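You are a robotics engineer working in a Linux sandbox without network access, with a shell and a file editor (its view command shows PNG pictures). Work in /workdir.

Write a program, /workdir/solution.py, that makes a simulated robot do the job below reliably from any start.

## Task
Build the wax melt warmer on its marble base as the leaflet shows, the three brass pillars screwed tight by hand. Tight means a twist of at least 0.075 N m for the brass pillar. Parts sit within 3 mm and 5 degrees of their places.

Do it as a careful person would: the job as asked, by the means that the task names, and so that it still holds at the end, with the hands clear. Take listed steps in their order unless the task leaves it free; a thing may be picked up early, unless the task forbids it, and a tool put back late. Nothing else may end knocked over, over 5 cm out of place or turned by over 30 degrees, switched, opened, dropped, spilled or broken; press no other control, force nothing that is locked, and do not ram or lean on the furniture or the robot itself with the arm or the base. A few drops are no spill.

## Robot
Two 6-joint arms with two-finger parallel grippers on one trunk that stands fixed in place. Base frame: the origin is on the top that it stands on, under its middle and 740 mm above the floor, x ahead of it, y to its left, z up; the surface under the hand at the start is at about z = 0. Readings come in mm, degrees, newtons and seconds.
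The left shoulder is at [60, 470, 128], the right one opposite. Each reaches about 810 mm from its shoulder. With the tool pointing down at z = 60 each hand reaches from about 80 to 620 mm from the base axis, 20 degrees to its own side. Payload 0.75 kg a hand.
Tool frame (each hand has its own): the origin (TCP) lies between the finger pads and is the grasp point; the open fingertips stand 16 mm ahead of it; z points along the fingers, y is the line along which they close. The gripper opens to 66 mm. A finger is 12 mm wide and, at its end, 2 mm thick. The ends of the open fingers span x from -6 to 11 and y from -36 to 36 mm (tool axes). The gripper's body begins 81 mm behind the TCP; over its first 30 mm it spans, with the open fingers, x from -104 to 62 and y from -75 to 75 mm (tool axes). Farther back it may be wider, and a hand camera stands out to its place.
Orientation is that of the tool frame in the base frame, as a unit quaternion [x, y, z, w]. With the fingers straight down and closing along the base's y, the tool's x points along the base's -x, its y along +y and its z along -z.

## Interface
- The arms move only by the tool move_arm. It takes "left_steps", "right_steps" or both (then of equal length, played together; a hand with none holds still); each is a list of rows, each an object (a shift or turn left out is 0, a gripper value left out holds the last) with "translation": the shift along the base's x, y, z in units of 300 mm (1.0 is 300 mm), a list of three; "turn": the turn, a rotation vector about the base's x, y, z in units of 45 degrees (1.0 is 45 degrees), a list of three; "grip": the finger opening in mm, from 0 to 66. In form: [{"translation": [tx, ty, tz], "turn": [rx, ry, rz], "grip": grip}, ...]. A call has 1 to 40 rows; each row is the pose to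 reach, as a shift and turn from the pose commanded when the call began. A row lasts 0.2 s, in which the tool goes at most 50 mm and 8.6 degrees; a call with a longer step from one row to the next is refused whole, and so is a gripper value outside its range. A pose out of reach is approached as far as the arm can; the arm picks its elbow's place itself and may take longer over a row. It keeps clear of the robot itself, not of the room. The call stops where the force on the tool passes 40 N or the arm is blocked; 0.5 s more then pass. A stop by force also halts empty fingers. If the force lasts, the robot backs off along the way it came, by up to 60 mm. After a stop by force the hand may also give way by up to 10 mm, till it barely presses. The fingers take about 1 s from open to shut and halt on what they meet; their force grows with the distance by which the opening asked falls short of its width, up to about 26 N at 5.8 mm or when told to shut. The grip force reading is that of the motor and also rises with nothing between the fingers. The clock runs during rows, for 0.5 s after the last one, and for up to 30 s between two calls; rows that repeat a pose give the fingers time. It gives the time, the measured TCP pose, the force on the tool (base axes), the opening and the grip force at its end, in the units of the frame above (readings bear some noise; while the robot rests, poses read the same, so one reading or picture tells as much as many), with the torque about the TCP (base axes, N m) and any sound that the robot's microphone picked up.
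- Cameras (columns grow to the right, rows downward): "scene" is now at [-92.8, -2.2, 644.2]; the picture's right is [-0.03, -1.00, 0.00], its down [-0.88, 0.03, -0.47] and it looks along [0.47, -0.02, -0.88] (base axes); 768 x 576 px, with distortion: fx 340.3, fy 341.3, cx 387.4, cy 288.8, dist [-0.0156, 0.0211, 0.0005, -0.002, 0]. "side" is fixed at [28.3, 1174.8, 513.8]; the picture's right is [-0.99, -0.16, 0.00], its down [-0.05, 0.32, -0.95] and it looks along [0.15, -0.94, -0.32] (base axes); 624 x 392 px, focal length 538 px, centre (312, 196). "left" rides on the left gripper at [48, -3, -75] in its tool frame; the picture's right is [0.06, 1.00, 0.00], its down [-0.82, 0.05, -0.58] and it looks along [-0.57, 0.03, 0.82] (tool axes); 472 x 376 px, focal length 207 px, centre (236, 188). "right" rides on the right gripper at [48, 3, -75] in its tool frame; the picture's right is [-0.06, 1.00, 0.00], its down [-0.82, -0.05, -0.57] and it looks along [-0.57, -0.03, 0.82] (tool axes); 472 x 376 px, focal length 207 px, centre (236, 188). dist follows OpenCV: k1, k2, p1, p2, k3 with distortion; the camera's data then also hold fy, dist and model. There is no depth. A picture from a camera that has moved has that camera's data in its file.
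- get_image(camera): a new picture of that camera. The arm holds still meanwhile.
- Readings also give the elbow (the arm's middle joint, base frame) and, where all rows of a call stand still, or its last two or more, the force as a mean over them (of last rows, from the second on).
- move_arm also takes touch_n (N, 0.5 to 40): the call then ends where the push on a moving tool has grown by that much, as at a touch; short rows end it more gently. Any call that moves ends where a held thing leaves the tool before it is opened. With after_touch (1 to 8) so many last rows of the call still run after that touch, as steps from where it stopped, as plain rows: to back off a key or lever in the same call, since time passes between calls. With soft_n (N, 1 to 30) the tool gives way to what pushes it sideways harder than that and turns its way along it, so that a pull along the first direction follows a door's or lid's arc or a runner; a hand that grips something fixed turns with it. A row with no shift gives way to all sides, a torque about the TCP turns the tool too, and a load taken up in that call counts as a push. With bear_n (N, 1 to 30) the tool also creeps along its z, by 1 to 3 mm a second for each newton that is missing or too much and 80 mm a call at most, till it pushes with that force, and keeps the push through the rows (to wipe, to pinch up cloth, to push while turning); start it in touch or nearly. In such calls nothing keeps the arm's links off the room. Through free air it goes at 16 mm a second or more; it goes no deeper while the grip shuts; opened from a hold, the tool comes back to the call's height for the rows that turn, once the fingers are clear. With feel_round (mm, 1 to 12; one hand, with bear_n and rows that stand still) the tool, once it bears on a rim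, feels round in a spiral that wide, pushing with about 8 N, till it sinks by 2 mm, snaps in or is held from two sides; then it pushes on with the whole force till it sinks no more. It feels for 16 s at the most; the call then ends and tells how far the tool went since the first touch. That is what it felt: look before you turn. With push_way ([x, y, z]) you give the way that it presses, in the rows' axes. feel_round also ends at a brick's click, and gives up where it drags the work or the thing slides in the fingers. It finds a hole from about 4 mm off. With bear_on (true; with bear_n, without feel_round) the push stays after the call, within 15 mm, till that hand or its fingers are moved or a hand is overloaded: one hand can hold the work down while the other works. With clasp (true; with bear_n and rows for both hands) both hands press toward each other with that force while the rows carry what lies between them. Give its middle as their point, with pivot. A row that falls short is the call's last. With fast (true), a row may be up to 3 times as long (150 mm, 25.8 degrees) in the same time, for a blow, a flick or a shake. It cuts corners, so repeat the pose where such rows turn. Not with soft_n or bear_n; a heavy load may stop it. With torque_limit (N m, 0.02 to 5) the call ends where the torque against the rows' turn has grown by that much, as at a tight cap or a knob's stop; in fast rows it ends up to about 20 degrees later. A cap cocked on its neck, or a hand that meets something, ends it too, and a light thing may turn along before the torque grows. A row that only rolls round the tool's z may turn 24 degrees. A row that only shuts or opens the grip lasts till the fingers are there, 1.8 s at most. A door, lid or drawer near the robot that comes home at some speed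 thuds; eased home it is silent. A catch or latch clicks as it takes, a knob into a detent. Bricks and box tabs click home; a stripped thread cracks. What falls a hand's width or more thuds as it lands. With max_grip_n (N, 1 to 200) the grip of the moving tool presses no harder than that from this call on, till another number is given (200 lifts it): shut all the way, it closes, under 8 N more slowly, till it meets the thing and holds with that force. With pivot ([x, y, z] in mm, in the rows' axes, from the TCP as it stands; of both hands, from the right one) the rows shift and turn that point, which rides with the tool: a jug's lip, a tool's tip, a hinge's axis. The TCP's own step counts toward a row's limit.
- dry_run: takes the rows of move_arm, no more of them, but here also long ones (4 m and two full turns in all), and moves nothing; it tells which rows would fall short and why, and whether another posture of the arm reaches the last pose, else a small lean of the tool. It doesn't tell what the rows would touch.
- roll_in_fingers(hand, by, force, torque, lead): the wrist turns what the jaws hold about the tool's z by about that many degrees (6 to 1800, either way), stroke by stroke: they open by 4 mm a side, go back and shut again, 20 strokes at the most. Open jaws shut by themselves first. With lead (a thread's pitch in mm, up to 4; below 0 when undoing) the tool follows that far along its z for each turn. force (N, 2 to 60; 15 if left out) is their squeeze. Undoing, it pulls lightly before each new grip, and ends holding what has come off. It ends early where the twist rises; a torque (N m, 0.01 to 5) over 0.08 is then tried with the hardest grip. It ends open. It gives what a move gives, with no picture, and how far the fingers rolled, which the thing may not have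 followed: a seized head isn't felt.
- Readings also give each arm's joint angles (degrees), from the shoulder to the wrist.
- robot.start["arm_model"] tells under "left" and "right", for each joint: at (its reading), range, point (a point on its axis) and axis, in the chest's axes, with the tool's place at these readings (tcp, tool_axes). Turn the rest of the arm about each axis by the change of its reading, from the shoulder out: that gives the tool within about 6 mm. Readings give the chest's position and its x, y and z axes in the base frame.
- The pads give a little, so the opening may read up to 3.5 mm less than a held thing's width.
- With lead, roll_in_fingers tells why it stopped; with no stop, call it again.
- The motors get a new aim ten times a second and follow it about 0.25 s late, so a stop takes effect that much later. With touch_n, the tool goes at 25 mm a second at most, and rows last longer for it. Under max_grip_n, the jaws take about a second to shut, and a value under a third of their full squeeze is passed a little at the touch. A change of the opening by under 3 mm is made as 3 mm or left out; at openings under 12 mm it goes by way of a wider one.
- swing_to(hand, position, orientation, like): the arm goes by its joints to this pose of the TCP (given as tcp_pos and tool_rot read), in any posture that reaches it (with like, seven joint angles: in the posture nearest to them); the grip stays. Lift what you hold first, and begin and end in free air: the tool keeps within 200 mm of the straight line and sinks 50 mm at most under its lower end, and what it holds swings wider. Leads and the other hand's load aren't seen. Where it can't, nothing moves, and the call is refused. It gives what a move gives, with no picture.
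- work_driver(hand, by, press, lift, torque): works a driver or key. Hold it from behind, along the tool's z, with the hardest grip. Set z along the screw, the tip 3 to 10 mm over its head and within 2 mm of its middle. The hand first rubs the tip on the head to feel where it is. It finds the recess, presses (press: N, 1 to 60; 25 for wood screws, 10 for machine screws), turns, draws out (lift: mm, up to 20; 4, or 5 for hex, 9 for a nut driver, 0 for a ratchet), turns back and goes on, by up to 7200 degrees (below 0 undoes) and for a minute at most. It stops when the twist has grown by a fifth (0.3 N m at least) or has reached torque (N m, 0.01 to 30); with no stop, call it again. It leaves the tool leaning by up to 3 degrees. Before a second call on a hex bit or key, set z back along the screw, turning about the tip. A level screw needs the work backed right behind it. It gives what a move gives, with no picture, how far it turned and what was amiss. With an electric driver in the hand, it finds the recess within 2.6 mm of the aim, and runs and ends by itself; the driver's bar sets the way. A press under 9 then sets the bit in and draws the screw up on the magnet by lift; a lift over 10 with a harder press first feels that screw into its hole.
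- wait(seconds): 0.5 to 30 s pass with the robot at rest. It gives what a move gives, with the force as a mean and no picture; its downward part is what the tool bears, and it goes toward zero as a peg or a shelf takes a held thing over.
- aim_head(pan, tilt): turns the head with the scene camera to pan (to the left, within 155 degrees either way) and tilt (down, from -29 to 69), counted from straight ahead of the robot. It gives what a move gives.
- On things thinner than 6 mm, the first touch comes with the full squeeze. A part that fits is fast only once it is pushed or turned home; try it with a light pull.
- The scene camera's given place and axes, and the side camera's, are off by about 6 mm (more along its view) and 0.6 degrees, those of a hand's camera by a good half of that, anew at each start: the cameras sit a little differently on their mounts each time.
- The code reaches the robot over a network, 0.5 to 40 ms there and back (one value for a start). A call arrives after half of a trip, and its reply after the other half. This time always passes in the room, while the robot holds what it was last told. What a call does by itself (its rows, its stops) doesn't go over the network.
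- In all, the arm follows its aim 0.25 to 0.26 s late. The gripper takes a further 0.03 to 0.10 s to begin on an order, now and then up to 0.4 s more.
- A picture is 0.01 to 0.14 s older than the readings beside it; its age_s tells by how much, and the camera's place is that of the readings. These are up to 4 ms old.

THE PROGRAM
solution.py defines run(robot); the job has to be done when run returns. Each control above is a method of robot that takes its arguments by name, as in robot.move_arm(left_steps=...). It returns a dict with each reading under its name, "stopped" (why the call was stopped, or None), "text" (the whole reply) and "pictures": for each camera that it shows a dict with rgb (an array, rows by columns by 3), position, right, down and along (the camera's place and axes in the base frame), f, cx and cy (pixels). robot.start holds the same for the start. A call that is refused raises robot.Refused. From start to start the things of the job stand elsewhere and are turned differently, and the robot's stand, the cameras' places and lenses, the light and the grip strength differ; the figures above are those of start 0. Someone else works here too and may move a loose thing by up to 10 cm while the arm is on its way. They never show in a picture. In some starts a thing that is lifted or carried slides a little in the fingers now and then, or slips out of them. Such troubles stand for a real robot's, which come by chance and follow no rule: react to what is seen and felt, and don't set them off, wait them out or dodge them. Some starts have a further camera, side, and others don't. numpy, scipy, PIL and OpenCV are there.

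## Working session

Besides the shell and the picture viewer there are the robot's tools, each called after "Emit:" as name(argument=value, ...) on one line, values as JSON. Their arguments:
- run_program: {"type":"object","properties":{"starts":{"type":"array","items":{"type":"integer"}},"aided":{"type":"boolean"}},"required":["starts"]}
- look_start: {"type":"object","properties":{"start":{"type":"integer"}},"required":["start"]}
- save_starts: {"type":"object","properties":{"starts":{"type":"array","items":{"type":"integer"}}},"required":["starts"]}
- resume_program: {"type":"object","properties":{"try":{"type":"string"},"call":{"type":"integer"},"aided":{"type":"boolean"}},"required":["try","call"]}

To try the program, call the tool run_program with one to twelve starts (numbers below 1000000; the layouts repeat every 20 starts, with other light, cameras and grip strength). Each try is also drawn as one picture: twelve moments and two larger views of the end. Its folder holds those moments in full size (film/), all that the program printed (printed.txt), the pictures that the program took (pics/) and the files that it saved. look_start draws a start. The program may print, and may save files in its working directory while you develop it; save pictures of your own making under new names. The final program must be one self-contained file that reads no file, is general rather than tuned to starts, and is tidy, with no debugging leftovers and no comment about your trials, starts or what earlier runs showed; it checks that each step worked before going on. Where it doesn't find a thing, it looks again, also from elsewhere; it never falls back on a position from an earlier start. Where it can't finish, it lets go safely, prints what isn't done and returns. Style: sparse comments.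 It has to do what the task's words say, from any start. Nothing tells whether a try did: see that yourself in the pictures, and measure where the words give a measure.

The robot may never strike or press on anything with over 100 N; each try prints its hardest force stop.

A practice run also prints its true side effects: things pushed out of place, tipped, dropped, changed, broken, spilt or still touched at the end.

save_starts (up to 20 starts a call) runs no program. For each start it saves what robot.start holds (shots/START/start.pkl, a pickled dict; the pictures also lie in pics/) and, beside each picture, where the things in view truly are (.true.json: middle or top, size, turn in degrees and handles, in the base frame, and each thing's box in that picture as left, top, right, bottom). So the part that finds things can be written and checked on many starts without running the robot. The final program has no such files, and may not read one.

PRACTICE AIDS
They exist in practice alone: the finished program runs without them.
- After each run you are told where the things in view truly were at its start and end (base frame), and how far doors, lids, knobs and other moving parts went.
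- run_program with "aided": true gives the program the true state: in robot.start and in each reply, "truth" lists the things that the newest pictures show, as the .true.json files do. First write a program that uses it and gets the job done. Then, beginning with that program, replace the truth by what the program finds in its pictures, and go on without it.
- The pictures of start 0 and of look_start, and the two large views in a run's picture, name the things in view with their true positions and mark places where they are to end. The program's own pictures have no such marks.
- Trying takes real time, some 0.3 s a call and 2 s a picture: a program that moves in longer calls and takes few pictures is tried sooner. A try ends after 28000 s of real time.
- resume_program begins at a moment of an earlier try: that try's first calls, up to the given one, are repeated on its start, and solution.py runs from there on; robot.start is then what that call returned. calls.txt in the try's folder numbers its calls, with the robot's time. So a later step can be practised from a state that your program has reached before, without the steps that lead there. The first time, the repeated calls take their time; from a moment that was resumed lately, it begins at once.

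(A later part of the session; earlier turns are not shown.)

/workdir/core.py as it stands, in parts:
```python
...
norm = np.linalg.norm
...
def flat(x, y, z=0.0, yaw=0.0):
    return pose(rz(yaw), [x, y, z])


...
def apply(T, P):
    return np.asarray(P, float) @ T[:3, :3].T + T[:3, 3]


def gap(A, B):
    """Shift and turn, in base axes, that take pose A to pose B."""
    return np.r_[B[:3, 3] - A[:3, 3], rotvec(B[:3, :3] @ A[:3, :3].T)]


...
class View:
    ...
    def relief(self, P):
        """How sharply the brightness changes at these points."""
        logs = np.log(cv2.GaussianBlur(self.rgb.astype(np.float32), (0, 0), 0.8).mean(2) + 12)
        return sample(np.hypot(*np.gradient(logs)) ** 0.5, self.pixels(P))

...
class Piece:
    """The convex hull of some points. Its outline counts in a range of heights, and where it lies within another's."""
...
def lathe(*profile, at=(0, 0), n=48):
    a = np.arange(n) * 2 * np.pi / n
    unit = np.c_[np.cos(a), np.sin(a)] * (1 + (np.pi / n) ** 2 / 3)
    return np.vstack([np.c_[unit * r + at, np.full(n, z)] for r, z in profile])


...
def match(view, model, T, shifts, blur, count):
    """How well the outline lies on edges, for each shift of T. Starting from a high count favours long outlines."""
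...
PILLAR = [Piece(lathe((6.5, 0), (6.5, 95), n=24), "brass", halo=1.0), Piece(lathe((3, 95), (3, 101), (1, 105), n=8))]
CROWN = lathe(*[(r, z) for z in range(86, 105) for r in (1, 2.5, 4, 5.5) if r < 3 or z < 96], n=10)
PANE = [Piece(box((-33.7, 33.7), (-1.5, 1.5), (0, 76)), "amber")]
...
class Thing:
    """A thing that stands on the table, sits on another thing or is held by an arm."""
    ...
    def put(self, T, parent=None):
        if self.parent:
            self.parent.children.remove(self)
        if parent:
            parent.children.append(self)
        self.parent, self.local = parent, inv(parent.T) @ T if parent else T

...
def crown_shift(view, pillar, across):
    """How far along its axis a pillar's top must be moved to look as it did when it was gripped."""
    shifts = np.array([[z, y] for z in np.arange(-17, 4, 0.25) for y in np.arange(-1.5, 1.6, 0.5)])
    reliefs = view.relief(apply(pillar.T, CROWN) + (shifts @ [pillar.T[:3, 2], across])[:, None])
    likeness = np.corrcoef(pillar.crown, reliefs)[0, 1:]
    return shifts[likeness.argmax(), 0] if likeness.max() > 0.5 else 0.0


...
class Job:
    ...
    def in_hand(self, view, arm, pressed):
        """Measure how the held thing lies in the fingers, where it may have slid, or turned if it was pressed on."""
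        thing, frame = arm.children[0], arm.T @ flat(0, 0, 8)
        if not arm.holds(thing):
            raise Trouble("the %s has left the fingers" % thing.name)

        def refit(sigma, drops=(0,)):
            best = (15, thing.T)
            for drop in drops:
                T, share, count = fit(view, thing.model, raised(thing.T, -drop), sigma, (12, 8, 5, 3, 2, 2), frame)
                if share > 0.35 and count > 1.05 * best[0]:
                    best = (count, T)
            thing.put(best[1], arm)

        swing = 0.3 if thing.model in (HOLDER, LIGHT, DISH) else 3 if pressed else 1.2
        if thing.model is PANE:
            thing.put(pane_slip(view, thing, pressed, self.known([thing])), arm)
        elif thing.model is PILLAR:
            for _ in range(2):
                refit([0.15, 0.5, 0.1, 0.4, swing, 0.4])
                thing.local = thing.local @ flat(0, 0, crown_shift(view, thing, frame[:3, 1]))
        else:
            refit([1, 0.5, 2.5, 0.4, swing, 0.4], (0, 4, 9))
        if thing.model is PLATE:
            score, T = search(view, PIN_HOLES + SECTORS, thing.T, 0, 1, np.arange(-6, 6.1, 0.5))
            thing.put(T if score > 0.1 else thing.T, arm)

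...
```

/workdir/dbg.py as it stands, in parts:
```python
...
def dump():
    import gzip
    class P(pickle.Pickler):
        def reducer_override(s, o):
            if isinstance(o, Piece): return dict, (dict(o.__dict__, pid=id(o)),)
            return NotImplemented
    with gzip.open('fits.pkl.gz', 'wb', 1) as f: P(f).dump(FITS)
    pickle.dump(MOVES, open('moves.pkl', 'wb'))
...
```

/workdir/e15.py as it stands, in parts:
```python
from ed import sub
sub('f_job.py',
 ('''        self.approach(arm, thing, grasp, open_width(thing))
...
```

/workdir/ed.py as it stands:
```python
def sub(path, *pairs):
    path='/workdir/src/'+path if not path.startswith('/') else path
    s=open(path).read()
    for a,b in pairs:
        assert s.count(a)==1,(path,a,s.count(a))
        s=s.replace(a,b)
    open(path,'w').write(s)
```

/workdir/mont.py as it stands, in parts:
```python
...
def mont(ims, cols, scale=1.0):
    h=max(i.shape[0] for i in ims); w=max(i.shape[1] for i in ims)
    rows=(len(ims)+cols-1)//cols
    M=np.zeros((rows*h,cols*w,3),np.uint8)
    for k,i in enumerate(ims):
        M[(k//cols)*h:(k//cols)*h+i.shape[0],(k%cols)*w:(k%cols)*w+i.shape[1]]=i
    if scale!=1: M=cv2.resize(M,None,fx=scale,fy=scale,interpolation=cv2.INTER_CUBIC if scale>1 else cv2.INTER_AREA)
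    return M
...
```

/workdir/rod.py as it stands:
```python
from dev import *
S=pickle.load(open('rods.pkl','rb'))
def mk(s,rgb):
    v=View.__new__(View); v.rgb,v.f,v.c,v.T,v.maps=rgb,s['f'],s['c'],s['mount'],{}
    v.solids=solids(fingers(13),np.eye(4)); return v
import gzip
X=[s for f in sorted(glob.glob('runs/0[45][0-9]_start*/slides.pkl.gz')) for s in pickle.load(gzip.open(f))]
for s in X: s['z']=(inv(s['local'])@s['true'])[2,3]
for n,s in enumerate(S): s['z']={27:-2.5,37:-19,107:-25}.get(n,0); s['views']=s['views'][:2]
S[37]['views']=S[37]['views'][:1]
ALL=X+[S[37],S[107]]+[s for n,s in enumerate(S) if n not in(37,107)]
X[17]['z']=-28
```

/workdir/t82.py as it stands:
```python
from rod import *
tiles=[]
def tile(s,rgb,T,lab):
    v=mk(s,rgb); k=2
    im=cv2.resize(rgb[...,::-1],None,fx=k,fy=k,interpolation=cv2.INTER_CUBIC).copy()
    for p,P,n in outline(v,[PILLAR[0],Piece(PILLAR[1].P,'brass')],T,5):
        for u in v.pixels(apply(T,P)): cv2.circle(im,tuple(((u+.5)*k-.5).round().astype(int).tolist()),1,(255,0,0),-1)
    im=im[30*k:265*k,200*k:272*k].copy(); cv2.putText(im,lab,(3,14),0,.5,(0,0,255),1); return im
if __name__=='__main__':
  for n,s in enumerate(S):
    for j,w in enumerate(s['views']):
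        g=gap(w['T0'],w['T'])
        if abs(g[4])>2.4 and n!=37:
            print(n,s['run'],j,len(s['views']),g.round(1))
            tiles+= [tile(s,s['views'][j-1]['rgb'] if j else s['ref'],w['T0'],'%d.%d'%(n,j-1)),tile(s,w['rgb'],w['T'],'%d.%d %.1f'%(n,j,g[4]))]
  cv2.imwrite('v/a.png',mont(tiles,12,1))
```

```bash
cd /workdir && cat > e16.py <<'EOF'
from ed import sub
sub('f_job.py',
 ('''    """How far along its axis a pillar's top must be moved to look as it did when it was gripped."""
    shifts = np.array([[z, y] for z in np.arange(-17, 4, 0.25) for y in np.arange(-1.5, 1.6, 0.5)])
    reliefs = view.relief(apply(pillar.T, CROWN) + (shifts @ [pillar.T[:3, 2], across])[:, None])
    likeness = np.corrcoef(pillar.crown, reliefs)[0, 1:]
    return shifts[likeness.argmax(), 0] if likeness.max() > 0.5 else 0.0
''', '''    """How far along its axis a pillar's top must be moved to lie on edges and look as it did when it was gripped."""
    steps = np.array([[z, y] for z in np.arange(-34, 34, 0.5) for y in np.arange(-1.5, 1.6, 0.5)])
    shifts = steps @ [pillar.T[:3, 2], across]
    likeness = np.corrcoef(pillar.crown, view.relief(apply(pillar.T, CROWN) + shifts[:, None]))[0, 1:]
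    return steps[np.nanargmax(likeness + 2 * match(view, PILLAR_TOP, pillar.T, shifts, 1.5, 1)), 0]
'''),
 ('''            for _ in range(2):
                refit([0.15, 0.5, 0.1, 0.4, swing, 0.4])
                thing.local = thing.local @ flat(0, 0, crown_shift(view, thing, frame[:3, 1]))
''', '''            for again in range(3):
                if again:
                    refit([0.15, 0.5, 0.1, 0.4, swing, 0.4])
                thing.local = thing.local @ flat(0, 0, crown_shift(view, thing, frame[:3, 1]))
'''))
sub('c_models.py',
 ('''CROWN = lathe(''', '''PILLAR_TOP = [Piece(PILLAR[0].P, "brass", heights=(75, 100)), Piece(PILLAR[1].P, "brass")]
CROWN = lathe('''))
EOF
python3 e16.py; ./build.sh /dev/null
cat > t86.py <<'EOF'
from rod import *
import core
from t82 import tile
S2=pickle.load(open('rods.pkl','rb'))
class A:
    children=[]; T=np.eye(4)
    def holds(s,t): return True
def one(s,rgb,T0,pressed):
    a=A(); a.children=[]; t=Thing('p',PILLAR,(0,0,0),8); t.put(s['local'],a); t.crown=mk(s,s['ref']).relief(apply(t.T,CROWN)); t.put(T0,a)
    Job.in_hand(None,mk(s,rgb),a,pressed); return t.T
def job(a):
    kind,n=a; out=[]
    if kind=='x':
        s=X[n]; T=s['local']
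        for w in s['views']:
            T=one(s,w['rgb'],T,False); out.append((kind,n,0,gap(s['local']@flat(0,0,s['z']),T),T))
    else:
        s=S2[n]; T=s['local']
        for j,w in enumerate(s['views']):
            T=one(s,w['rgb'],T,j>2); old=s['views'][j+1]['T0'] if j+1<len(s['views']) else w['T']
            out.append((kind,n,j,gap(old,T),T))
    return out
from multiprocessing import Pool
R=sum(Pool(2).map(job,[('x',n) for n in range(len(X))]+[('s',n) for n in range(len(S2))]),[])
pickle.dump(R,open('rodres.pkl','wb'))
for kind in 'xs':
    g=np.array([r[3] for r in R if r[0]==kind]); print(kind,len(g),'median abs',np.median(abs(g),0),'95%',np.percentile(abs(g),95,axis=0))
tiles=[]
for k,n,j,g,T in R:
    if norm(g[:3])>3 and k=='s' or norm(g[:3])>4:
        print(k,n,j,g.round(1)); s=(X if k=='x' else S2)[n]; tiles.append(tile(s,s['views'][j]['rgb'],T,'%s%d.%d'%(k,n,j)))
cv2.imwrite('v/a.png',mont(tiles[:26],13,.9))
EOF
time OMP_NUM_THREADS=1 python3 t86.py
```

```text
x 36 median abs [0.61 0.32 0.65 0.21 0.44 0.02] 95% [1.69 1.68 1.28 0.84 1.1  0.15]
s 352 median abs [0.02 0.01 0.1  0.01 0.03 0.  ] 95% [1.31 0.09 0.63 0.12 0.83 0.03]
x 17 0 [ 2.9 -2.9 -1.1  1.3  1.8 -0. ]
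s 3 2 [-4.1  0.3  0.1 -0.1 -3.5  0. ]
s 12 2 [-7.   0.1 -2.6  0.  -5.3 -0. ]
s 26 2 [-4.6 -0.3 -0.2  0.4 -3.8 -0.1]
s 37 0 [ 6.   0.2 14.3 -0.1  0.2  0. ]
s 37 1 [ 6.1  0.1 14.8 -0.   0.2 -0. ]
s 37 2 [ 4.3  0.  14.5 -0.  -1.2 -0. ]
s 37 3 [ 4.7  0.1 13.8 -0.  -0.9  0. ]
s 37 4 [-0.3  0.2 16.2 -0.1 -5.8  0.1]
s 37 5 [ 6.8  0.  11.1 -0.   0.   0. ]
s 37 6 [ 5.2  0.1 11.6 -0.  -1.7  0. ]
s 39 2 [ 1.4 -0.1  3.5  0.  -0.2 -0. ]
s 50 2 [-4.1  0.3 -1.1 -0.3 -3.6  0. ]
s 107 0 [ 5.9  0.  24.8  0.4  1.6 -0.1]
s 107 1 [ 8.7 -0.1 23.2  0.9  3.5 -0.1]
s 107 2 [ 1.6 -0.  -6.3  1.   2.2 -0.1]
real	1m24.500s
user	2m32.103s
sys	0m10.850s
```

View /workdir/v/a.png

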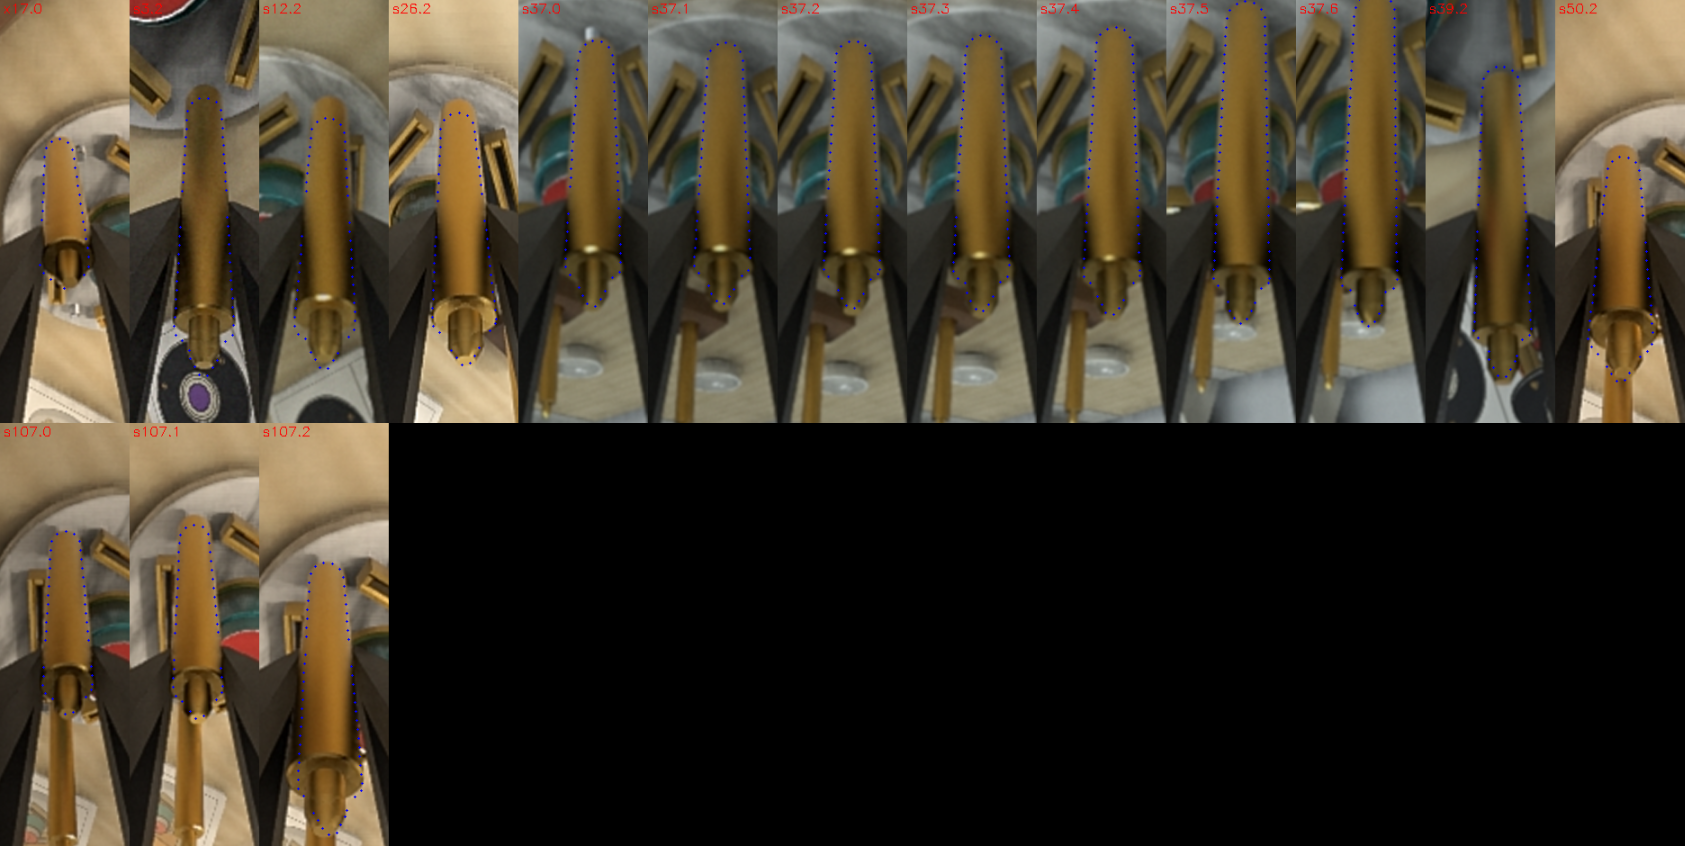

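```bash
cd /workdir && wc -l src/*.py && cat src/f_job.py
```

```text
  109 src/a_kin.py
  218 src/b_vision.py
  124 src/c_models.py
  216 src/d_arm.py
  134 src/e_scene.py
  842 src/f_job.py
 1643 total


# ---- The job ----

TRACKING = (3, 3, 3, 0.6, 0.6, 2)
PADS = (2.4, 0, 10)


class Room:
    """Distances from balls to groups of convex pieces. The first group keeps an extra margin."""

    def __init__(self, groups):
        planes = [piece.planes @ inv(T) for group in groups for piece, T in group]
        self.planes, self.margins = np.vstack(planes), np.eye(len(groups))[0] * 15
        self.pieces, self.groups = (np.cumsum([0] + [len(p) for p in parts[:-1]]) for parts in (planes, groups))

    def gaps(self, T, balls):
        to_planes = apply(T, balls[:, :3]) @ self.planes[:, :3].T + self.planes[:, 3]
        to_pieces = np.maximum.reduceat(to_planes, self.pieces, axis=1) - balls[:, 3:]
        return np.minimum.reduceat(to_pieces.min(0), self.groups) - self.margins

    def clearance(self, T, balls):
        return self.gaps(T, balls).min()


def level(T):
    return flat(T[0, 3], T[1, 3], 0, heading(T[:, 0]))


def grasp_of(height, direction, tilt, pads=PADS):
    """The tool in a thing's frame."""
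    R = rz(direction) @ ry(-tilt) @ DOWN
    return pose(R, UP * (height - 10 + 0.08 * abs(tilt)) - R @ pads)


def screw_grasp(direction, tilt):
    return grasp_of(SCREW_GRIP, direction, tilt, PADS if tilt else (1.5, 0, 10))


def turns(seat, step):
    return [seat @ flat(0, 0, 0, a) for a in range(0, 360, step)]


def vacant(parent, seats):
    return [seat for seat in seats if all(norm(gap(seat, thing.local)[:2]) > 10 for thing in parent.children)]


def crown_shift(view, pillar, across):
    """How far along its axis a pillar's top must be moved to lie on edges and look as it did when it was gripped."""
    steps = np.array([[z, y] for z in np.arange(-34, 34, 0.5) for y in np.arange(-1.5, 1.6, 0.5)])
    shifts = steps @ [pillar.T[:3, 2], across]
    likeness = np.corrcoef(pillar.crown, view.relief(apply(pillar.T, CROWN) + shifts[:, None]))[0, 1:]
    return steps[np.nanargmax(likeness + 2 * match(view, PILLAR_TOP, pillar.T, shifts, 1.5, 1)), 0]


def pane_slip(view, pane, pressed, others):
    """The pose, among those slid and turned between the pads, at which a held pane's visible corners show best."""
    corners, pad = PANE_CORNERS * np.sign([pane.local[0, 0], 1, 1]), apply(inv(pane.local), PADS)
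    shifts = np.array([[x, 0, z] for x in np.arange(-3, 3.1, 0.5) for z in np.arange(-17, 6, 0.5)])
    across = [[-0.45, 0.5, 0.5, -0.45], [0, 0.7, 0.7, 0], [-0.45, 0.5, 0.5, -0.45]]
    found, open_sight = [], view.hidden(apply(pane.T, corners[-24:]), others).mean() < 0.7
    for pitch in np.arange(-15, 15.1, 0.5):
        T = pane.T @ pose(ry(pitch), pad) @ flat(0, -pad[1], -pad[2])
        uv = view.pixels(apply(T, corners + shifts[:, None])).reshape(-1, 3, 2, 3, 4, 2)
        amber = sample(view.tint("amber"), uv).mean(3)
        fall = ((amber[:, :, 0] - amber[:, :, 1]) * across).sum(2)
        below_top = uv[:, 1, 1, 2, 0, 1] > uv[:, 2, 0, 0, 0, 1]  # else the top corner hides the bottom one
        fall[:, 2] *= open_sight & below_top
        score = (fall / (abs(fall) + 0.15)).sum(1) - 0.02 * shifts[:, 0] ** 2 - 0.008 * abs(shifts[:, 2])
        found.append((score.max() - (0.005 if pressed else 0.07) * abs(pitch), T @ flat(*shifts[score.argmax()])))
    return max(found, key=score_of)[1]


def pitched(pitch, shift):
    """A pane in its slot, turned about one bottom corner, which is shifted inward."""
    side = np.sign(pitch)
    return pose(ry(pitch), [side * (33.7 - shift), 0, 0]) @ flat(-side * 33.7, 0)


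def presses(thing, depth):
    """Heights to aim at in turn, each with the height under which the thing then counts as down."""
    if depth <= 2:
        return [(0, 2), (-2, 2.8), (-5, 3.5)]
    gentle = [(depth - 5, -9)] if thing.model is PILLAR else []
    return gentle + [(-3, 0.3 * depth), (-7, depth - 2.5 if thing.height < 30 else depth / 2)]


def open_width(thing):
    return min(66.0, thing.width + (10 if thing.model is WAX and thing.parent else 18))


class Job:
    def __init__(self, robot):
        self.robot = robot
        self.arms = [Arm(robot, "left"), Arm(robot, "right")]
        self.things = make_things()
        self.base = self.things["base"]
        self.all = [thing for root in self.things.values() for thing in root.family()]
        self.fixed, self.head_shift = solids(ROBOT, np.eye(4)), np.zeros(3)
        self.scenery, self.wall, self.before = [], 0.0, None

    # -- Looking --

    def groups(self, skip=()):
        there = [thing for thing in self.all if thing not in skip and not thing.root().lost and not thing.lost]
        return [self.fixed, self.scenery] + [solids(thing.model, thing.T) for thing in there]

    def room(self, skip=()):
        robot, *others = self.groups(skip)
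        return Room([robot + solids(WALL, flat(self.wall, 0))] + others)

    def known(self, skip=()):
        return sum(self.groups(skip), [])

    def nearest(self, point):
        return min(self.arms, key=lambda arm: norm(arm.shoulder - point))

    def head_view(self):
        for arm in self.arms:
            self.park(arm)
        view = View(self.robot.get_image(camera="scene")["pictures"]["scene"])
        view.T[:3, 3] += self.head_shift
        return view

    def survey(self):
        """Find all things on the table with the head camera."""
        view = self.head_view()
        leaflet = find_leaflet(view)
        self.scenery, self.wall = solids(LEAFLET, leaflet), apply(leaflet, LEAFLET[0].P)[:, 0].max()
        for thing in self.things.values():
            thing.lost = True
        for thing in self.things.values():
            view.solids = self.known()
            score, T = find_on_table(view, thing)
            if score > 0.2:
                thing.lost = False
                thing.put(level(T))
        view.solids = self.known()
        self.scenery += solids(find_tubes(view), np.eye(4))

    def overviews(self, near):
        yield self.head_view()
        sweep = [np.array([x, y, 0]) for y in (0, 280, -280) for x in (220, 420)]
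        for spot in [np.clip(near, [160, -400, 0], [500, 400, 0])] + sweep:
            arm = self.nearest(spot)
            self.travel(arm, self.viewpoint(arm, spot, distance=200))
            yield arm.look()

    def find(self, thing):
        """Look for a lost thing in the seats near where it was, then on the table from several places."""
        last = thing.T
        if thing.body and self.before and (thing.fell or len(thing.not_at) > 2):
            return self.rescue(thing)
        for parent, seat in thing.likely:
            if parent and norm(gap(last, parent.T @ seat)[:2]) < 50:
                thing.put(parent.T @ seat, parent)
                self.seated(None, thing)
                if not thing.lost:
                    return
        thing.likely, best = [], (0.0, None)
        thing.put(level(last))
        for view in self.overviews(last[:3, 3]):
            view.solids = view.solids + self.known()
            best = max(best, find_on_table(view, thing), key=score_of)
            if best[0] > 0.45:
                break
        if best[0] < 0.15:
            raise Failure("the %s is not to be found" % thing.name)
        thing.lost = False
        thing.put(level(best[1]))

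    def sight(self, view, thing, radius, sigma=(5, 5, 1, 0.4, 0.4, 3)):
        """Look for a standing thing, with what is on it, near where it was; if it is there, note its pose."""
        own, model = view.solids, thing.assembly()
        view.solids = own + sum(self.groups(thing.family())[2:], [])
        last = thing.T if thing.parent else level(thing.T)
        sigma = np.multiply(sigma, [1, 1, 1, 1, 1, 1 if thing.period else 0.01])
        best = (0.55, None)
        for reach in sorted({min(radius, r) for r in (12, 25, 60)}):
            T = last
            if reach:
                _, T = search(view, model, T, reach, 2 + reach / 40, range(-8, 9, 4) if thing.period else [0], blur=2)
            T, share, count = fit(view, model, T, sigma, (10, 7, 5, 3, 2, 2))
            if reach and thing.model is PLATE:
                _, T = search(view, PIN_HOLES + SECTORS, T, 1, 1, range(-60, 60, 2))
                T, share, count = fit(view, model, T, sigma, (4, 3, 2, 2))
            if share > best[0] and count >= 20:
                best = (share + 0.02, T)
        view.solids = own
        if best[1] is not None:
            thing.put(best[1], thing.parent)
        return best[1] is not None

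    def track(self, view, root, radius, sigma=TRACKING):
        """Sight a thing that stands on the table; if it is gone, it is lost."""
        if not (self.sight(view, root, radius, sigma) or (radius < 45 and self.sight(view, root, 45))):
            root.lost = True
            root.not_at.append(root.T[:2, 3])
            raise Trouble("the %s is not where it was" % root.name)

    def in_hand(self, view, arm, pressed):
        """Measure how the held thing lies in the fingers, where it may have slid, or turned if it was pressed on."""
        thing, frame = arm.children[0], arm.T @ flat(0, 0, 8)
        if not arm.holds(thing):
            raise Trouble("the %s has left the fingers" % thing.name)

        def refit(sigma, drops=(0,)):
            best = (15, thing.T)
            for drop in drops:
                T, share, count = fit(view, thing.model, raised(thing.T, -drop), sigma, (12, 8, 5, 3, 2, 2), frame)
                if share > 0.35 and count > 1.05 * best[0]:
                    best = (count, T)
            thing.put(best[1], arm)

        swing = 0.3 if thing.model in (HOLDER, LIGHT, DISH) else 3 if pressed else 1.2
        if thing.model is PANE:
            thing.put(pane_slip(view, thing, pressed, self.known([thing])), arm)
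        elif thing.model is PILLAR:
            for again in range(3):
                if again:
                    refit([0.15, 0.5, 0.1, 0.4, swing, 0.4])
                thing.local = thing.local @ flat(0, 0, crown_shift(view, thing, frame[:3, 1]))
        else:
            refit([1, 0.5, 2.5, 0.4, swing, 0.4], (0, 4, 9))
        if thing.model is PLATE:
            score, T = search(view, PIN_HOLES + SECTORS, thing.T, 0, 1, np.arange(-6, 6.1, 0.5))
            thing.put(T if score > 0.1 else thing.T, arm)

    def seated(self, arm, thing):
        """Look whether a thing sits where it was put, first from where this arm is.

        If it does not, note where it is or that it is lost."""
        if thing.model is PANE:
            return self.slotted(arm, thing)
        seat, parent, middle = thing.local, thing.parent, flat(0, 0, thing.height / 2)
        for yaw in [None] * bool(arm) + [0, 70, -70]:
            if yaw is not None:
                arm = self.nearest(thing.T[:3, 3])
                self.travel(arm, self.viewpoint(arm, (thing.T @ middle)[:3, 3], yaw, distance=75))
            view, thing.lost, local = arm.look(), False, thing.local
            if parent:
                thing.put(thing.T)
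                self.sight(view, parent.root(), 0 if yaw is None else 12, TRACKING)
                thing.put(parent.T @ local, parent)
            if self.sight(view, thing, 0, (2, 2, 2, 2, 2, 2)) or self.sight(view, thing, 20, (4, 4, 5, 5, 5, 4)):
                off = gap(seat @ middle, thing.local @ middle)
                good = norm(off[:2]) < (2.3 if thing.model is WAX else 4) and abs(off[2]) < 3.5 and norm(off[3:5]) < 4
                if not parent or (yaw is not None and not good):
                    return not parent
                if good:
                    thing.local = seat
                    return True
        thing.lost = True
        return False

    def slotted(self, arm, pane):
        """Look at a pane's face, whether it stands in its slot or rides on the slot's end. Else it is lost."""
        rack, seat, point = pane.parent, pane.local, apply(pane.T, UP * 38)
        depth = CHANNEL_DEPTH if rack is self.base else SLOT_DEPTH
        leans = [pose(rot([a, 0, 0]), [0, 0, 0]) for a in (-5, -2.5, 0, 2.5, 5)]
        rides = [T @ pitched(side * a, 68.1 - depth / np.tan(np.radians(a)))
                 for T in leans for side in (1, -1) for a in np.arange(10.5, 20, 0.5)]
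        outward = heading(pane.T[:3, 1] * np.copysign(1, (point - rack.T[:3, 3]) @ pane.T[:3, 1]))
        for aside in (0, 45, -45):
            yaws = {a: wrap(outward + aside - a.azimuth(point)) for a in self.arms}
            arm = arm if arm and abs(yaws[arm]) < 135 else min(self.arms, key=lambda a: abs(yaws[a]))
            self.travel(arm, self.viewpoint(arm, point, np.clip(yaws[arm], -135, 135), 50, 75), grip=66)
            view = arm.look()
            self.sight(view, rack, 12, TRACKING)
            straight, riding = (best_match([view], PANE_FACE, [pane.T @ T for T in poses], grid(2, 0.7), 1.0)
                                for poses in (leans, rides))
            pane.lost = max(straight[0], riding[0]) < 0.42
            if not pane.lost:
                pane.local = seat if straight[0] > riding[0] - 0.05 else inv(rack.T) @ riding[1]
                return pane.local is seat
        return False

    def viewpoint(self, arm, point, yaw=0.0, back=10.0, distance=120.0):
        """A free pose from which the hand's camera sees this point."""
        room, balls = self.room(arm.children), self.balls(arm)
        for distance in np.arange(distance, distance + 130, 15):
            T = arm.eased(arm.aim(point, yaw) @ flat(back, 0, -distance), point)
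            T[0, 3] -= max(0, apply(T, UP * -110)[0] + 145 - self.wall)  # room for the hand to turn
            if room.clearance(T, balls) > 20:
                break
        return T

    def calibrate(self):
        sightings, miss = [], np.inf
        for arm in self.arms:
            arm.offset, arm.mount = np.zeros(6), arm.finger_mount
        for arm in self.arms:
            count = 0
            for yaw, back, distance in ((0, 10, 170), (-80, 10, 130), (80, 10, 130), (0, 110, 130), (0, 0, 110)):
                self.travel(arm, self.viewpoint(arm, apply(self.base.T, UP * DECK), yaw, back, distance))
                view, known = arm.look(), self.base.T
                if self.sight(view, self.base, 25 if count else 60, (20, 20, 20, 5, 5, 5)):
                    sightings.append((arm, arm.q, inv(view.T) @ self.base.T))
                    (known, miss), count = calibrate(self.arms, sightings), count + 1
                self.base.put(known)
            if count < 3 or miss > 6:
                raise Trouble("the hands' cameras could not be tuned on the base")

    # -- Moving about --

    def balls(self, arm, opening=None):
        balls = hand_balls(arm.opening if opening is None else opening)
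        for thing in arm.children:
            balls = np.vstack([balls, as_balls(apply(thing.local, thing.hull()), 1)])
        return balls

    def lifted(self, arm, T, dz):
        """T raised; where that is out of reach, tilted about the lowest point of the hand or of what it holds."""
< truncated lines 322-551 >
... thing.parent is not arm:
                if thing.model is PLATE and parent:
                    self.travel(arm, self.lifted(arm, parent.T @ seat @ grasp, 35))
                    self.track(arm.look(), parent, 12)
                self.approach(arm, thing, grasp, open_width(thing))
                self.pick(arm, thing, grasp)
            things[:] = [thing]
            self.place(arm, thing, parent, seat, depth)
            if thing.model is not PILLAR or parent is not self.base:
                self.withdraw(arm, thing)
                if not self.seated(arm, thing):
                    raise Trouble("the %s does not sit right" % thing.name)
            return thing

        return self.persist(attempt, tries)

    def stations(self, thing):
        """Where a thing can be put down between two grasps, as (parent, seats, depth)."""
        block, stand = self.things["block"], self.things["stand"]
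        if thing.model is PILLAR:
            return [(block, turns(seat, 15), HOLE_DEPTH) for seat in vacant(block, HOLES)]
        if thing.model is PANE:
            racks = (self.base, CHANNELS, CHANNEL_DEPTH), (stand, SLOTS, SLOT_DEPTH)
            return [(rack, turns(seat, 180), depth) for rack, seats, depth in racks for seat in vacant(rack, seats)]
        return [(None, turns(spot, 30), 2) for spot in self.free_spots(thing, 360)]

    def free_spots(self, thing, step=30):
        """Poses on the emptiest parts of the table, turned in these steps."""
        spots = [flat(x, y) for x in range(160, 450, 40) for y in range(-200, 210, 40)]
        room, ball = self.room([thing]), np.array([[0, 0, 10, thing.size]])
        spots.sort(key=lambda T: 0.1 * abs(T[1, 3]) - min(60, room.clearance(T, ball)))
        return [T for spot in spots[:6] for T in turns(spot, step)]

    def relay(self, things, parent, seats):
        """Put one of these things down where a hand can take it on to one of these seats."""
        best = (np.inf, None, None)
        for thing in things:
            home = thing.T, thing.parent
            for station in self.stations(thing):
                there, _, _, seat = self.plan(thing, *station[:2])
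                if seat is not None:
                    thing.put(station[0].T @ seat if station[0] else seat, station[0])
                    onward = self.plan(thing, parent, seats)[0] + 50 * (station[0] is not self.base)
                    best = min(best, (there + onward, thing, station), key=score_of)
                    thing.put(*home)
        if best[1] is None:
            raise Failure("the %s is out of reach" % things[0].name)
        return self.bring([best[1]], *best[2], tries=8, direct=True)

    # -- Picking up what has fallen --

    def suspects(self, thing):
        """Lines of sight, as (eye, point on the table), on which a fallen thing may lie."""
        for n, view in enumerate(self.overviews(thing.T[:3, 3])):
            eye, view.solids = view.T[:3, 3], view.solids + self.known()
            if n == 0:
                yield from ((eye, spot) for spot in arrivals(view, self.before, thing.size))
            score, T = find_on_table(view, thing)
            if score > 0.12:
                yield eye, eye + (apply(T, UP * 15) - eye) * eye[2] / (eye[2] - 15)

    def examine(self, thing):
        """Find a fallen thing, on the table or on other things, by looking from three sides."""
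        room, best = self.room(), (0.0, None)
        for eye, foot in self.suspects(thing):
            points = np.array([p for z in range(8, 180, 6) for p in [foot + (eye - foot) * z / eye[2]]
                               if z < 27 or 0 < room.gaps(np.eye(4), as_balls([p]))[2:].min() < 25])
            for _ in range(2):
                aim, views = points.mean(0), []
                arm, distance = self.nearest(aim), 35 + thing.size + np.ptp(points[:, 2]) / 3
                for yaw in (115, 0, -115):
                    self.travel(arm, self.viewpoint(arm, aim, yaw, 65, distance), grip=66)
                    views.append(arm.look())
                score, T = locate(views, thing, points, room)
                best, points = max(best, (score, T), key=score_of), apply(T, [UP * thing.height / 2])
                if norm(points[0] - aim) < 20 or score > 0.3:
                    break
            if best[0] > 0.22:
                break
        if best[0] < 0.19:
            raise Failure("the %s is not to be found" % thing.name)
        thing.put(best[1])

    def righting(self, thing):
        """The best (effort, arm, tool where it takes, tool where it sets down) to turn a thing toward upright."""
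        room, balls = self.room([thing]), hand_balls(open_width(thing)) - [0, 0, 0, 4]
        axis, held, tilts = thing.T[:3, 2], thing.parent, (0, 15, -15, 30, -30, 40, -40, 50)
        point = apply(thing.T, UP * (thing.grip - 10 if axis[2] > 0.7 or thing.model is PLATE else thing.height / 2))
        directions = range(0, 360, 15) if abs(axis[2]) > 0.94 else heading(axis) + np.array([0, 15, -15, 180, 195, 165])
        grips = [flat(*point) @ grasp_of(10, direction, tilt) for direction in directions for tilt in tilts]
        spots, best = self.free_spots(thing), (np.inf, None, None, None)
        for arm in [held] if held else self.arms:
            def rated(poses):
                return [(self.effort(arm, thing, T, 22, room, balls) + 0.2 * lean(T), T) for T in poses]

            takes = [(0, arm.T)] if held else rated(grips)
            puts = [min(rated(spot @ grasp_of(30, 0, tilt) for spot in spots), key=score_of) for tilt in tilts]
            for (a, P), (b, Q) in itertools.product(takes, puts):
                T = Q @ inv(P) @ thing.T
                askew = np.degrees(np.arccos(np.clip(T[2, 2], -1, 1))) + 100 * abs(P[:3, 1] @ axis)
                if a + b + 2 * askew < best[0]:
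                    best = (a + b + 2 * askew, arm, P, raised(Q, -apply(T, thing.hull())[:, 2].min()))
        return best

    def set_down(self, arm, thing):
        """Put a held thing on a free part of the table, as nearly upright as the arm can."""
        put = self.righting(thing)[3]
        if put is None:
            raise Failure("there is no room to put down the %s" % thing.name)
        self.travel(arm, raised(put, 22))
        arm.move(raised(put, -3), speed=30, free=False)
        arm.grip(min(66, thing.width + 8))
        thing.put(level(thing.T))
        arm.move(self.lifted(arm, arm.T, 55), speed=60)

    def rescue(self, thing):
        """Stand a fallen thing on the table, with a quarter turn at a time if it has tumbled."""
        for _ in range(6):
            if thing.parent in self.arms:
                self.set_down(thing.parent, thing)
            thing.put(thing.T)
            self.examine(thing)
            if thing.T[2, 2] > 0.96 and thing.T[2, 3] < 5:
                thing.lost, thing.likely = False, []
                return thing.put(level(thing.T))
            _, arm, take, _ = self.righting(thing)
            if arm is None or (thing.model is PLATE and thing.T[2, 2] < 0.1):
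                break
            self.travel(arm, self.lifted(arm, take, 45), grip=open_width(thing))
            grasp = inv(thing.T) @ take
            thing.put(best_match([arm.look()], thing.body, [thing.T], grid(6, 1), 1.5)[1])
            take = thing.T @ grasp
            arm.move(raised(take, 10), take, speed=60)
            arm.settle(take, apply(take, PADS), 1.0)
            self.pick(arm, thing, grasp)
        raise Failure("the fallen %s cannot be stood up" % thing.name)

    # -- Screwing --

    def span(self, pillar, arm, tilt):
        """The longest clockwise run of directions in which this arm can hold the pillar."""
        room, balls = self.room([pillar, self.base]), hand_balls(24)
        foot, best, span = flat(*pillar.T[:3, 3]), [], []
        for direction in arm.azimuth(foot[:3, 3]) + np.arange(150, -151, -5):
            T = foot @ grasp_of(SCREW_GRIP, direction, tilt)
            span = span + [direction] if arm.reaches(T, 1) and room.clearance(T, balls) > 6 else []
            best = max(best, span, key=len)
        return best

    def stroke(self, pillar, span, arm, tilt, sweep, step, limit):
        """Take a new hold on a pillar and turn it clockwise, a step a row. True if the twist reached the limit."""
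        def hold(direction):
            return flat(*pillar.T[:3, 3]) @ screw_grasp(direction, tilt)

        now = span[0] + wrap(heading(-arm.T[:, 0]) - span[0] + 150) - 150
        first = min(span[0], max(now, span[-1] + sweep))
        last = max(span[-1], first - sweep)
        arm.grip(24)
        if not tilt and lean(arm.T) < 2:
            arm.roll(arm.command[5] + now - first)
        else:
            arm.move(hold(first), speed=110)
        self.sight(arm.look(), self.base, 4, TRACKING)
        miss = gap(arm.T, hold(first))
        if norm(miss[:2]) > 1.2 or abs(miss[2]) > 5 or norm(miss[3:5]) > 1.2:
            arm.move(hold(first), speed=60)
            arm.settle(hold(first), hold(first)[:3, 3], 0.9)
        arm.relax(0.4, grip=0, max_grip_n=200)
        if arm.opening > pillar.width:
            arm.grip(0)
        if not arm.holds(pillar):
            pillar.lost = True
            raise Trouble("the fingers missed the pillar")
        begun = heading(-arm.T[:, 0])
        if tilt:
            poses = [hold(d) for d in np.linspace(first, last, int((first - last) / min(step, 7)) + 2)[1:]]
            free = arm.follow(poses, free=False, torque_limit=limit)
        else:
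            free = arm.roll(arm.command[5] + first - last, step, torque_limit=limit)
        pillar.turned += wrap(begun - heading(-arm.T[:, 0]) - 150) + 150
        pillar.local = flat(*pillar.local[:2, 3], DECK + max(0, 3 - pillar.turned / 360))
        return not free

    def screw(self, pillar):
        """Run a pillar down until it seats, twist it as hard as the fingers can, and test the twist."""
        def merit(span, arm, tilt):
            return len(span) * (0.3 if tilt else 1) - 0.2 * tilt + 3 * (arm is holder)

        def twist(sweep, step, limit):
            return self.stroke(pillar, span, arm, tilt, sweep, step, limit)

        holder = next((arm for arm in self.arms if arm.shut), None)
        options = [(self.span(pillar, arm, tilt), arm, tilt) for arm in self.arms for tilt in (0, 10, 18, 26, 34)]
        span, arm, tilt = max(options, key=lambda option: merit(*option))
        if len(span) < 8:
            raise Failure("a pillar is out of reach for screwing")
        if arm is not holder:
            if holder:
                self.withdraw(holder, pillar)
            self.approach(arm, pillar, screw_grasp(span[0] - heading(pillar.T[:, 0]), tilt), 30)
        test, early = 0.09, 0
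        for _ in range(40):
            if not twist(300, 15, 0.05):
                continue
            if pillar.turned < 900 and early < 4:  # too soon to be the seat
                early += 1
                continue
            twist(30, 5, 0.14)
            if twist(30, 5, test):
                self.withdraw(arm, pillar)
                if not self.seated(arm, pillar):
                    raise Trouble("a pillar does not sit right")
                return
            test = max(0.078, test - 0.006)
        raise Trouble("a pillar does not get tight")

    # -- The steps --

    def prepare(self):
        """Find the things, and tune the hands' cameras and the head's on the base."""
        self.head_shift = np.zeros(3)
        self.survey()
        if self.base.lost:
            self.find(self.base)
        self.calibrate()
        base = self.base.T
        self.survey()
        shift = gap(self.base.T, base)[:3]
        if self.base.lost or norm(shift) > 45:
            raise Trouble("the base has moved")
        for thing in self.things.values():
            thing.put(base if thing is self.base else flat(*shift) @ thing.T)
        self.head_shift, self.scenery = shift, [(piece, flat(*shift) @ T) for piece, T in self.scenery]

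    def stack(self, name, below, z, depth):
        thing, self.before = self.things[name], self.head_view()
        self.bring([thing], self.things[below], turns(flat(0, 0, z), thing.period or 15), depth)

    def fill(self, model, seats, step, depth):
        """Bring a loose thing of this kind to the vacant seat on the base that is hardest to reach."""
        loose = [thing for thing in self.all if thing.model is model and thing.parent is not self.base]
        choices = [turns(seat, step) for seat in vacant(self.base, seats)]
        hardest = max(choices, key=lambda choice: min(self.plan(thing, self.base, choice)[0] for thing in loose))
        return self.bring(loose, self.base, hardest, depth)

    def add_pillar(self):
        pillar = self.fill(PILLAR, STUDS, 15, STUD_DEPTH)
        seat = pillar.local

        def attempt():
            if pillar.parent is not self.base:
                self.bring([pillar], self.base, turns(seat, 15), STUD_DEPTH)
            self.screw(pillar)

        self.persist(attempt, 5)

    def add_pane(self):
        self.fill(PANE, CHANNELS, 180, CHANNEL_DEPTH)

    def steps(self):
        return ([("finding the parts", lambda: self.persist(self.prepare, 4)),
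                 ("the teal holder in the brass ring", lambda: self.stack("holder", "base", DECK, 5.5)),
                 ("the night light in the holder", lambda: self.stack("light", "holder", 19, 7))]
                + [("pillar %d screwed tight" % n, self.add_pillar) for n in (1, 2, 3)]
                + [("pane %d in its channel" % n, self.add_pane) for n in (1, 2, 3)]
                + [("the top plate on the pins", lambda: self.stack("plate", "base", DECK + 95, 10)),
                   ("the dish on the collar", lambda: self.stack("dish", "plate", 11, 6)),
                   ("the wax melt in the dish", lambda: self.stack("wax", "dish", 11, 2))])

    def finish(self):
        """Put down whatever is still held, and take the hands away."""
        def safely(action, *args):
            for thing in self.all:
                thing.lost = False
            with suppress(Failure):
                self.persist(lambda: action(*args), 2)

        def let_go(arm, station):
            if arm.children and station:
                self.bring(arm.children[:], *station, tries=1, direct=True)
            elif arm.children:
                self.set_down(arm, arm.children[0])

        safely(self.recover)
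        for arm in self.arms:
            for station in self.stations(arm.children[0]) + [None] if arm.children else ():
                safely(let_go, arm, station)
            safely(self.park, arm)


def run(robot):
    job = Job(robot)
    steps = job.steps()
    try:
        while steps:
            steps[0][1]()
            steps.pop(0)
    except Exception as reason:
        print("Stopped: %s. Not done: %s." % (reason, "; ".join(name for name, _ in steps)))
    job.finish()
```

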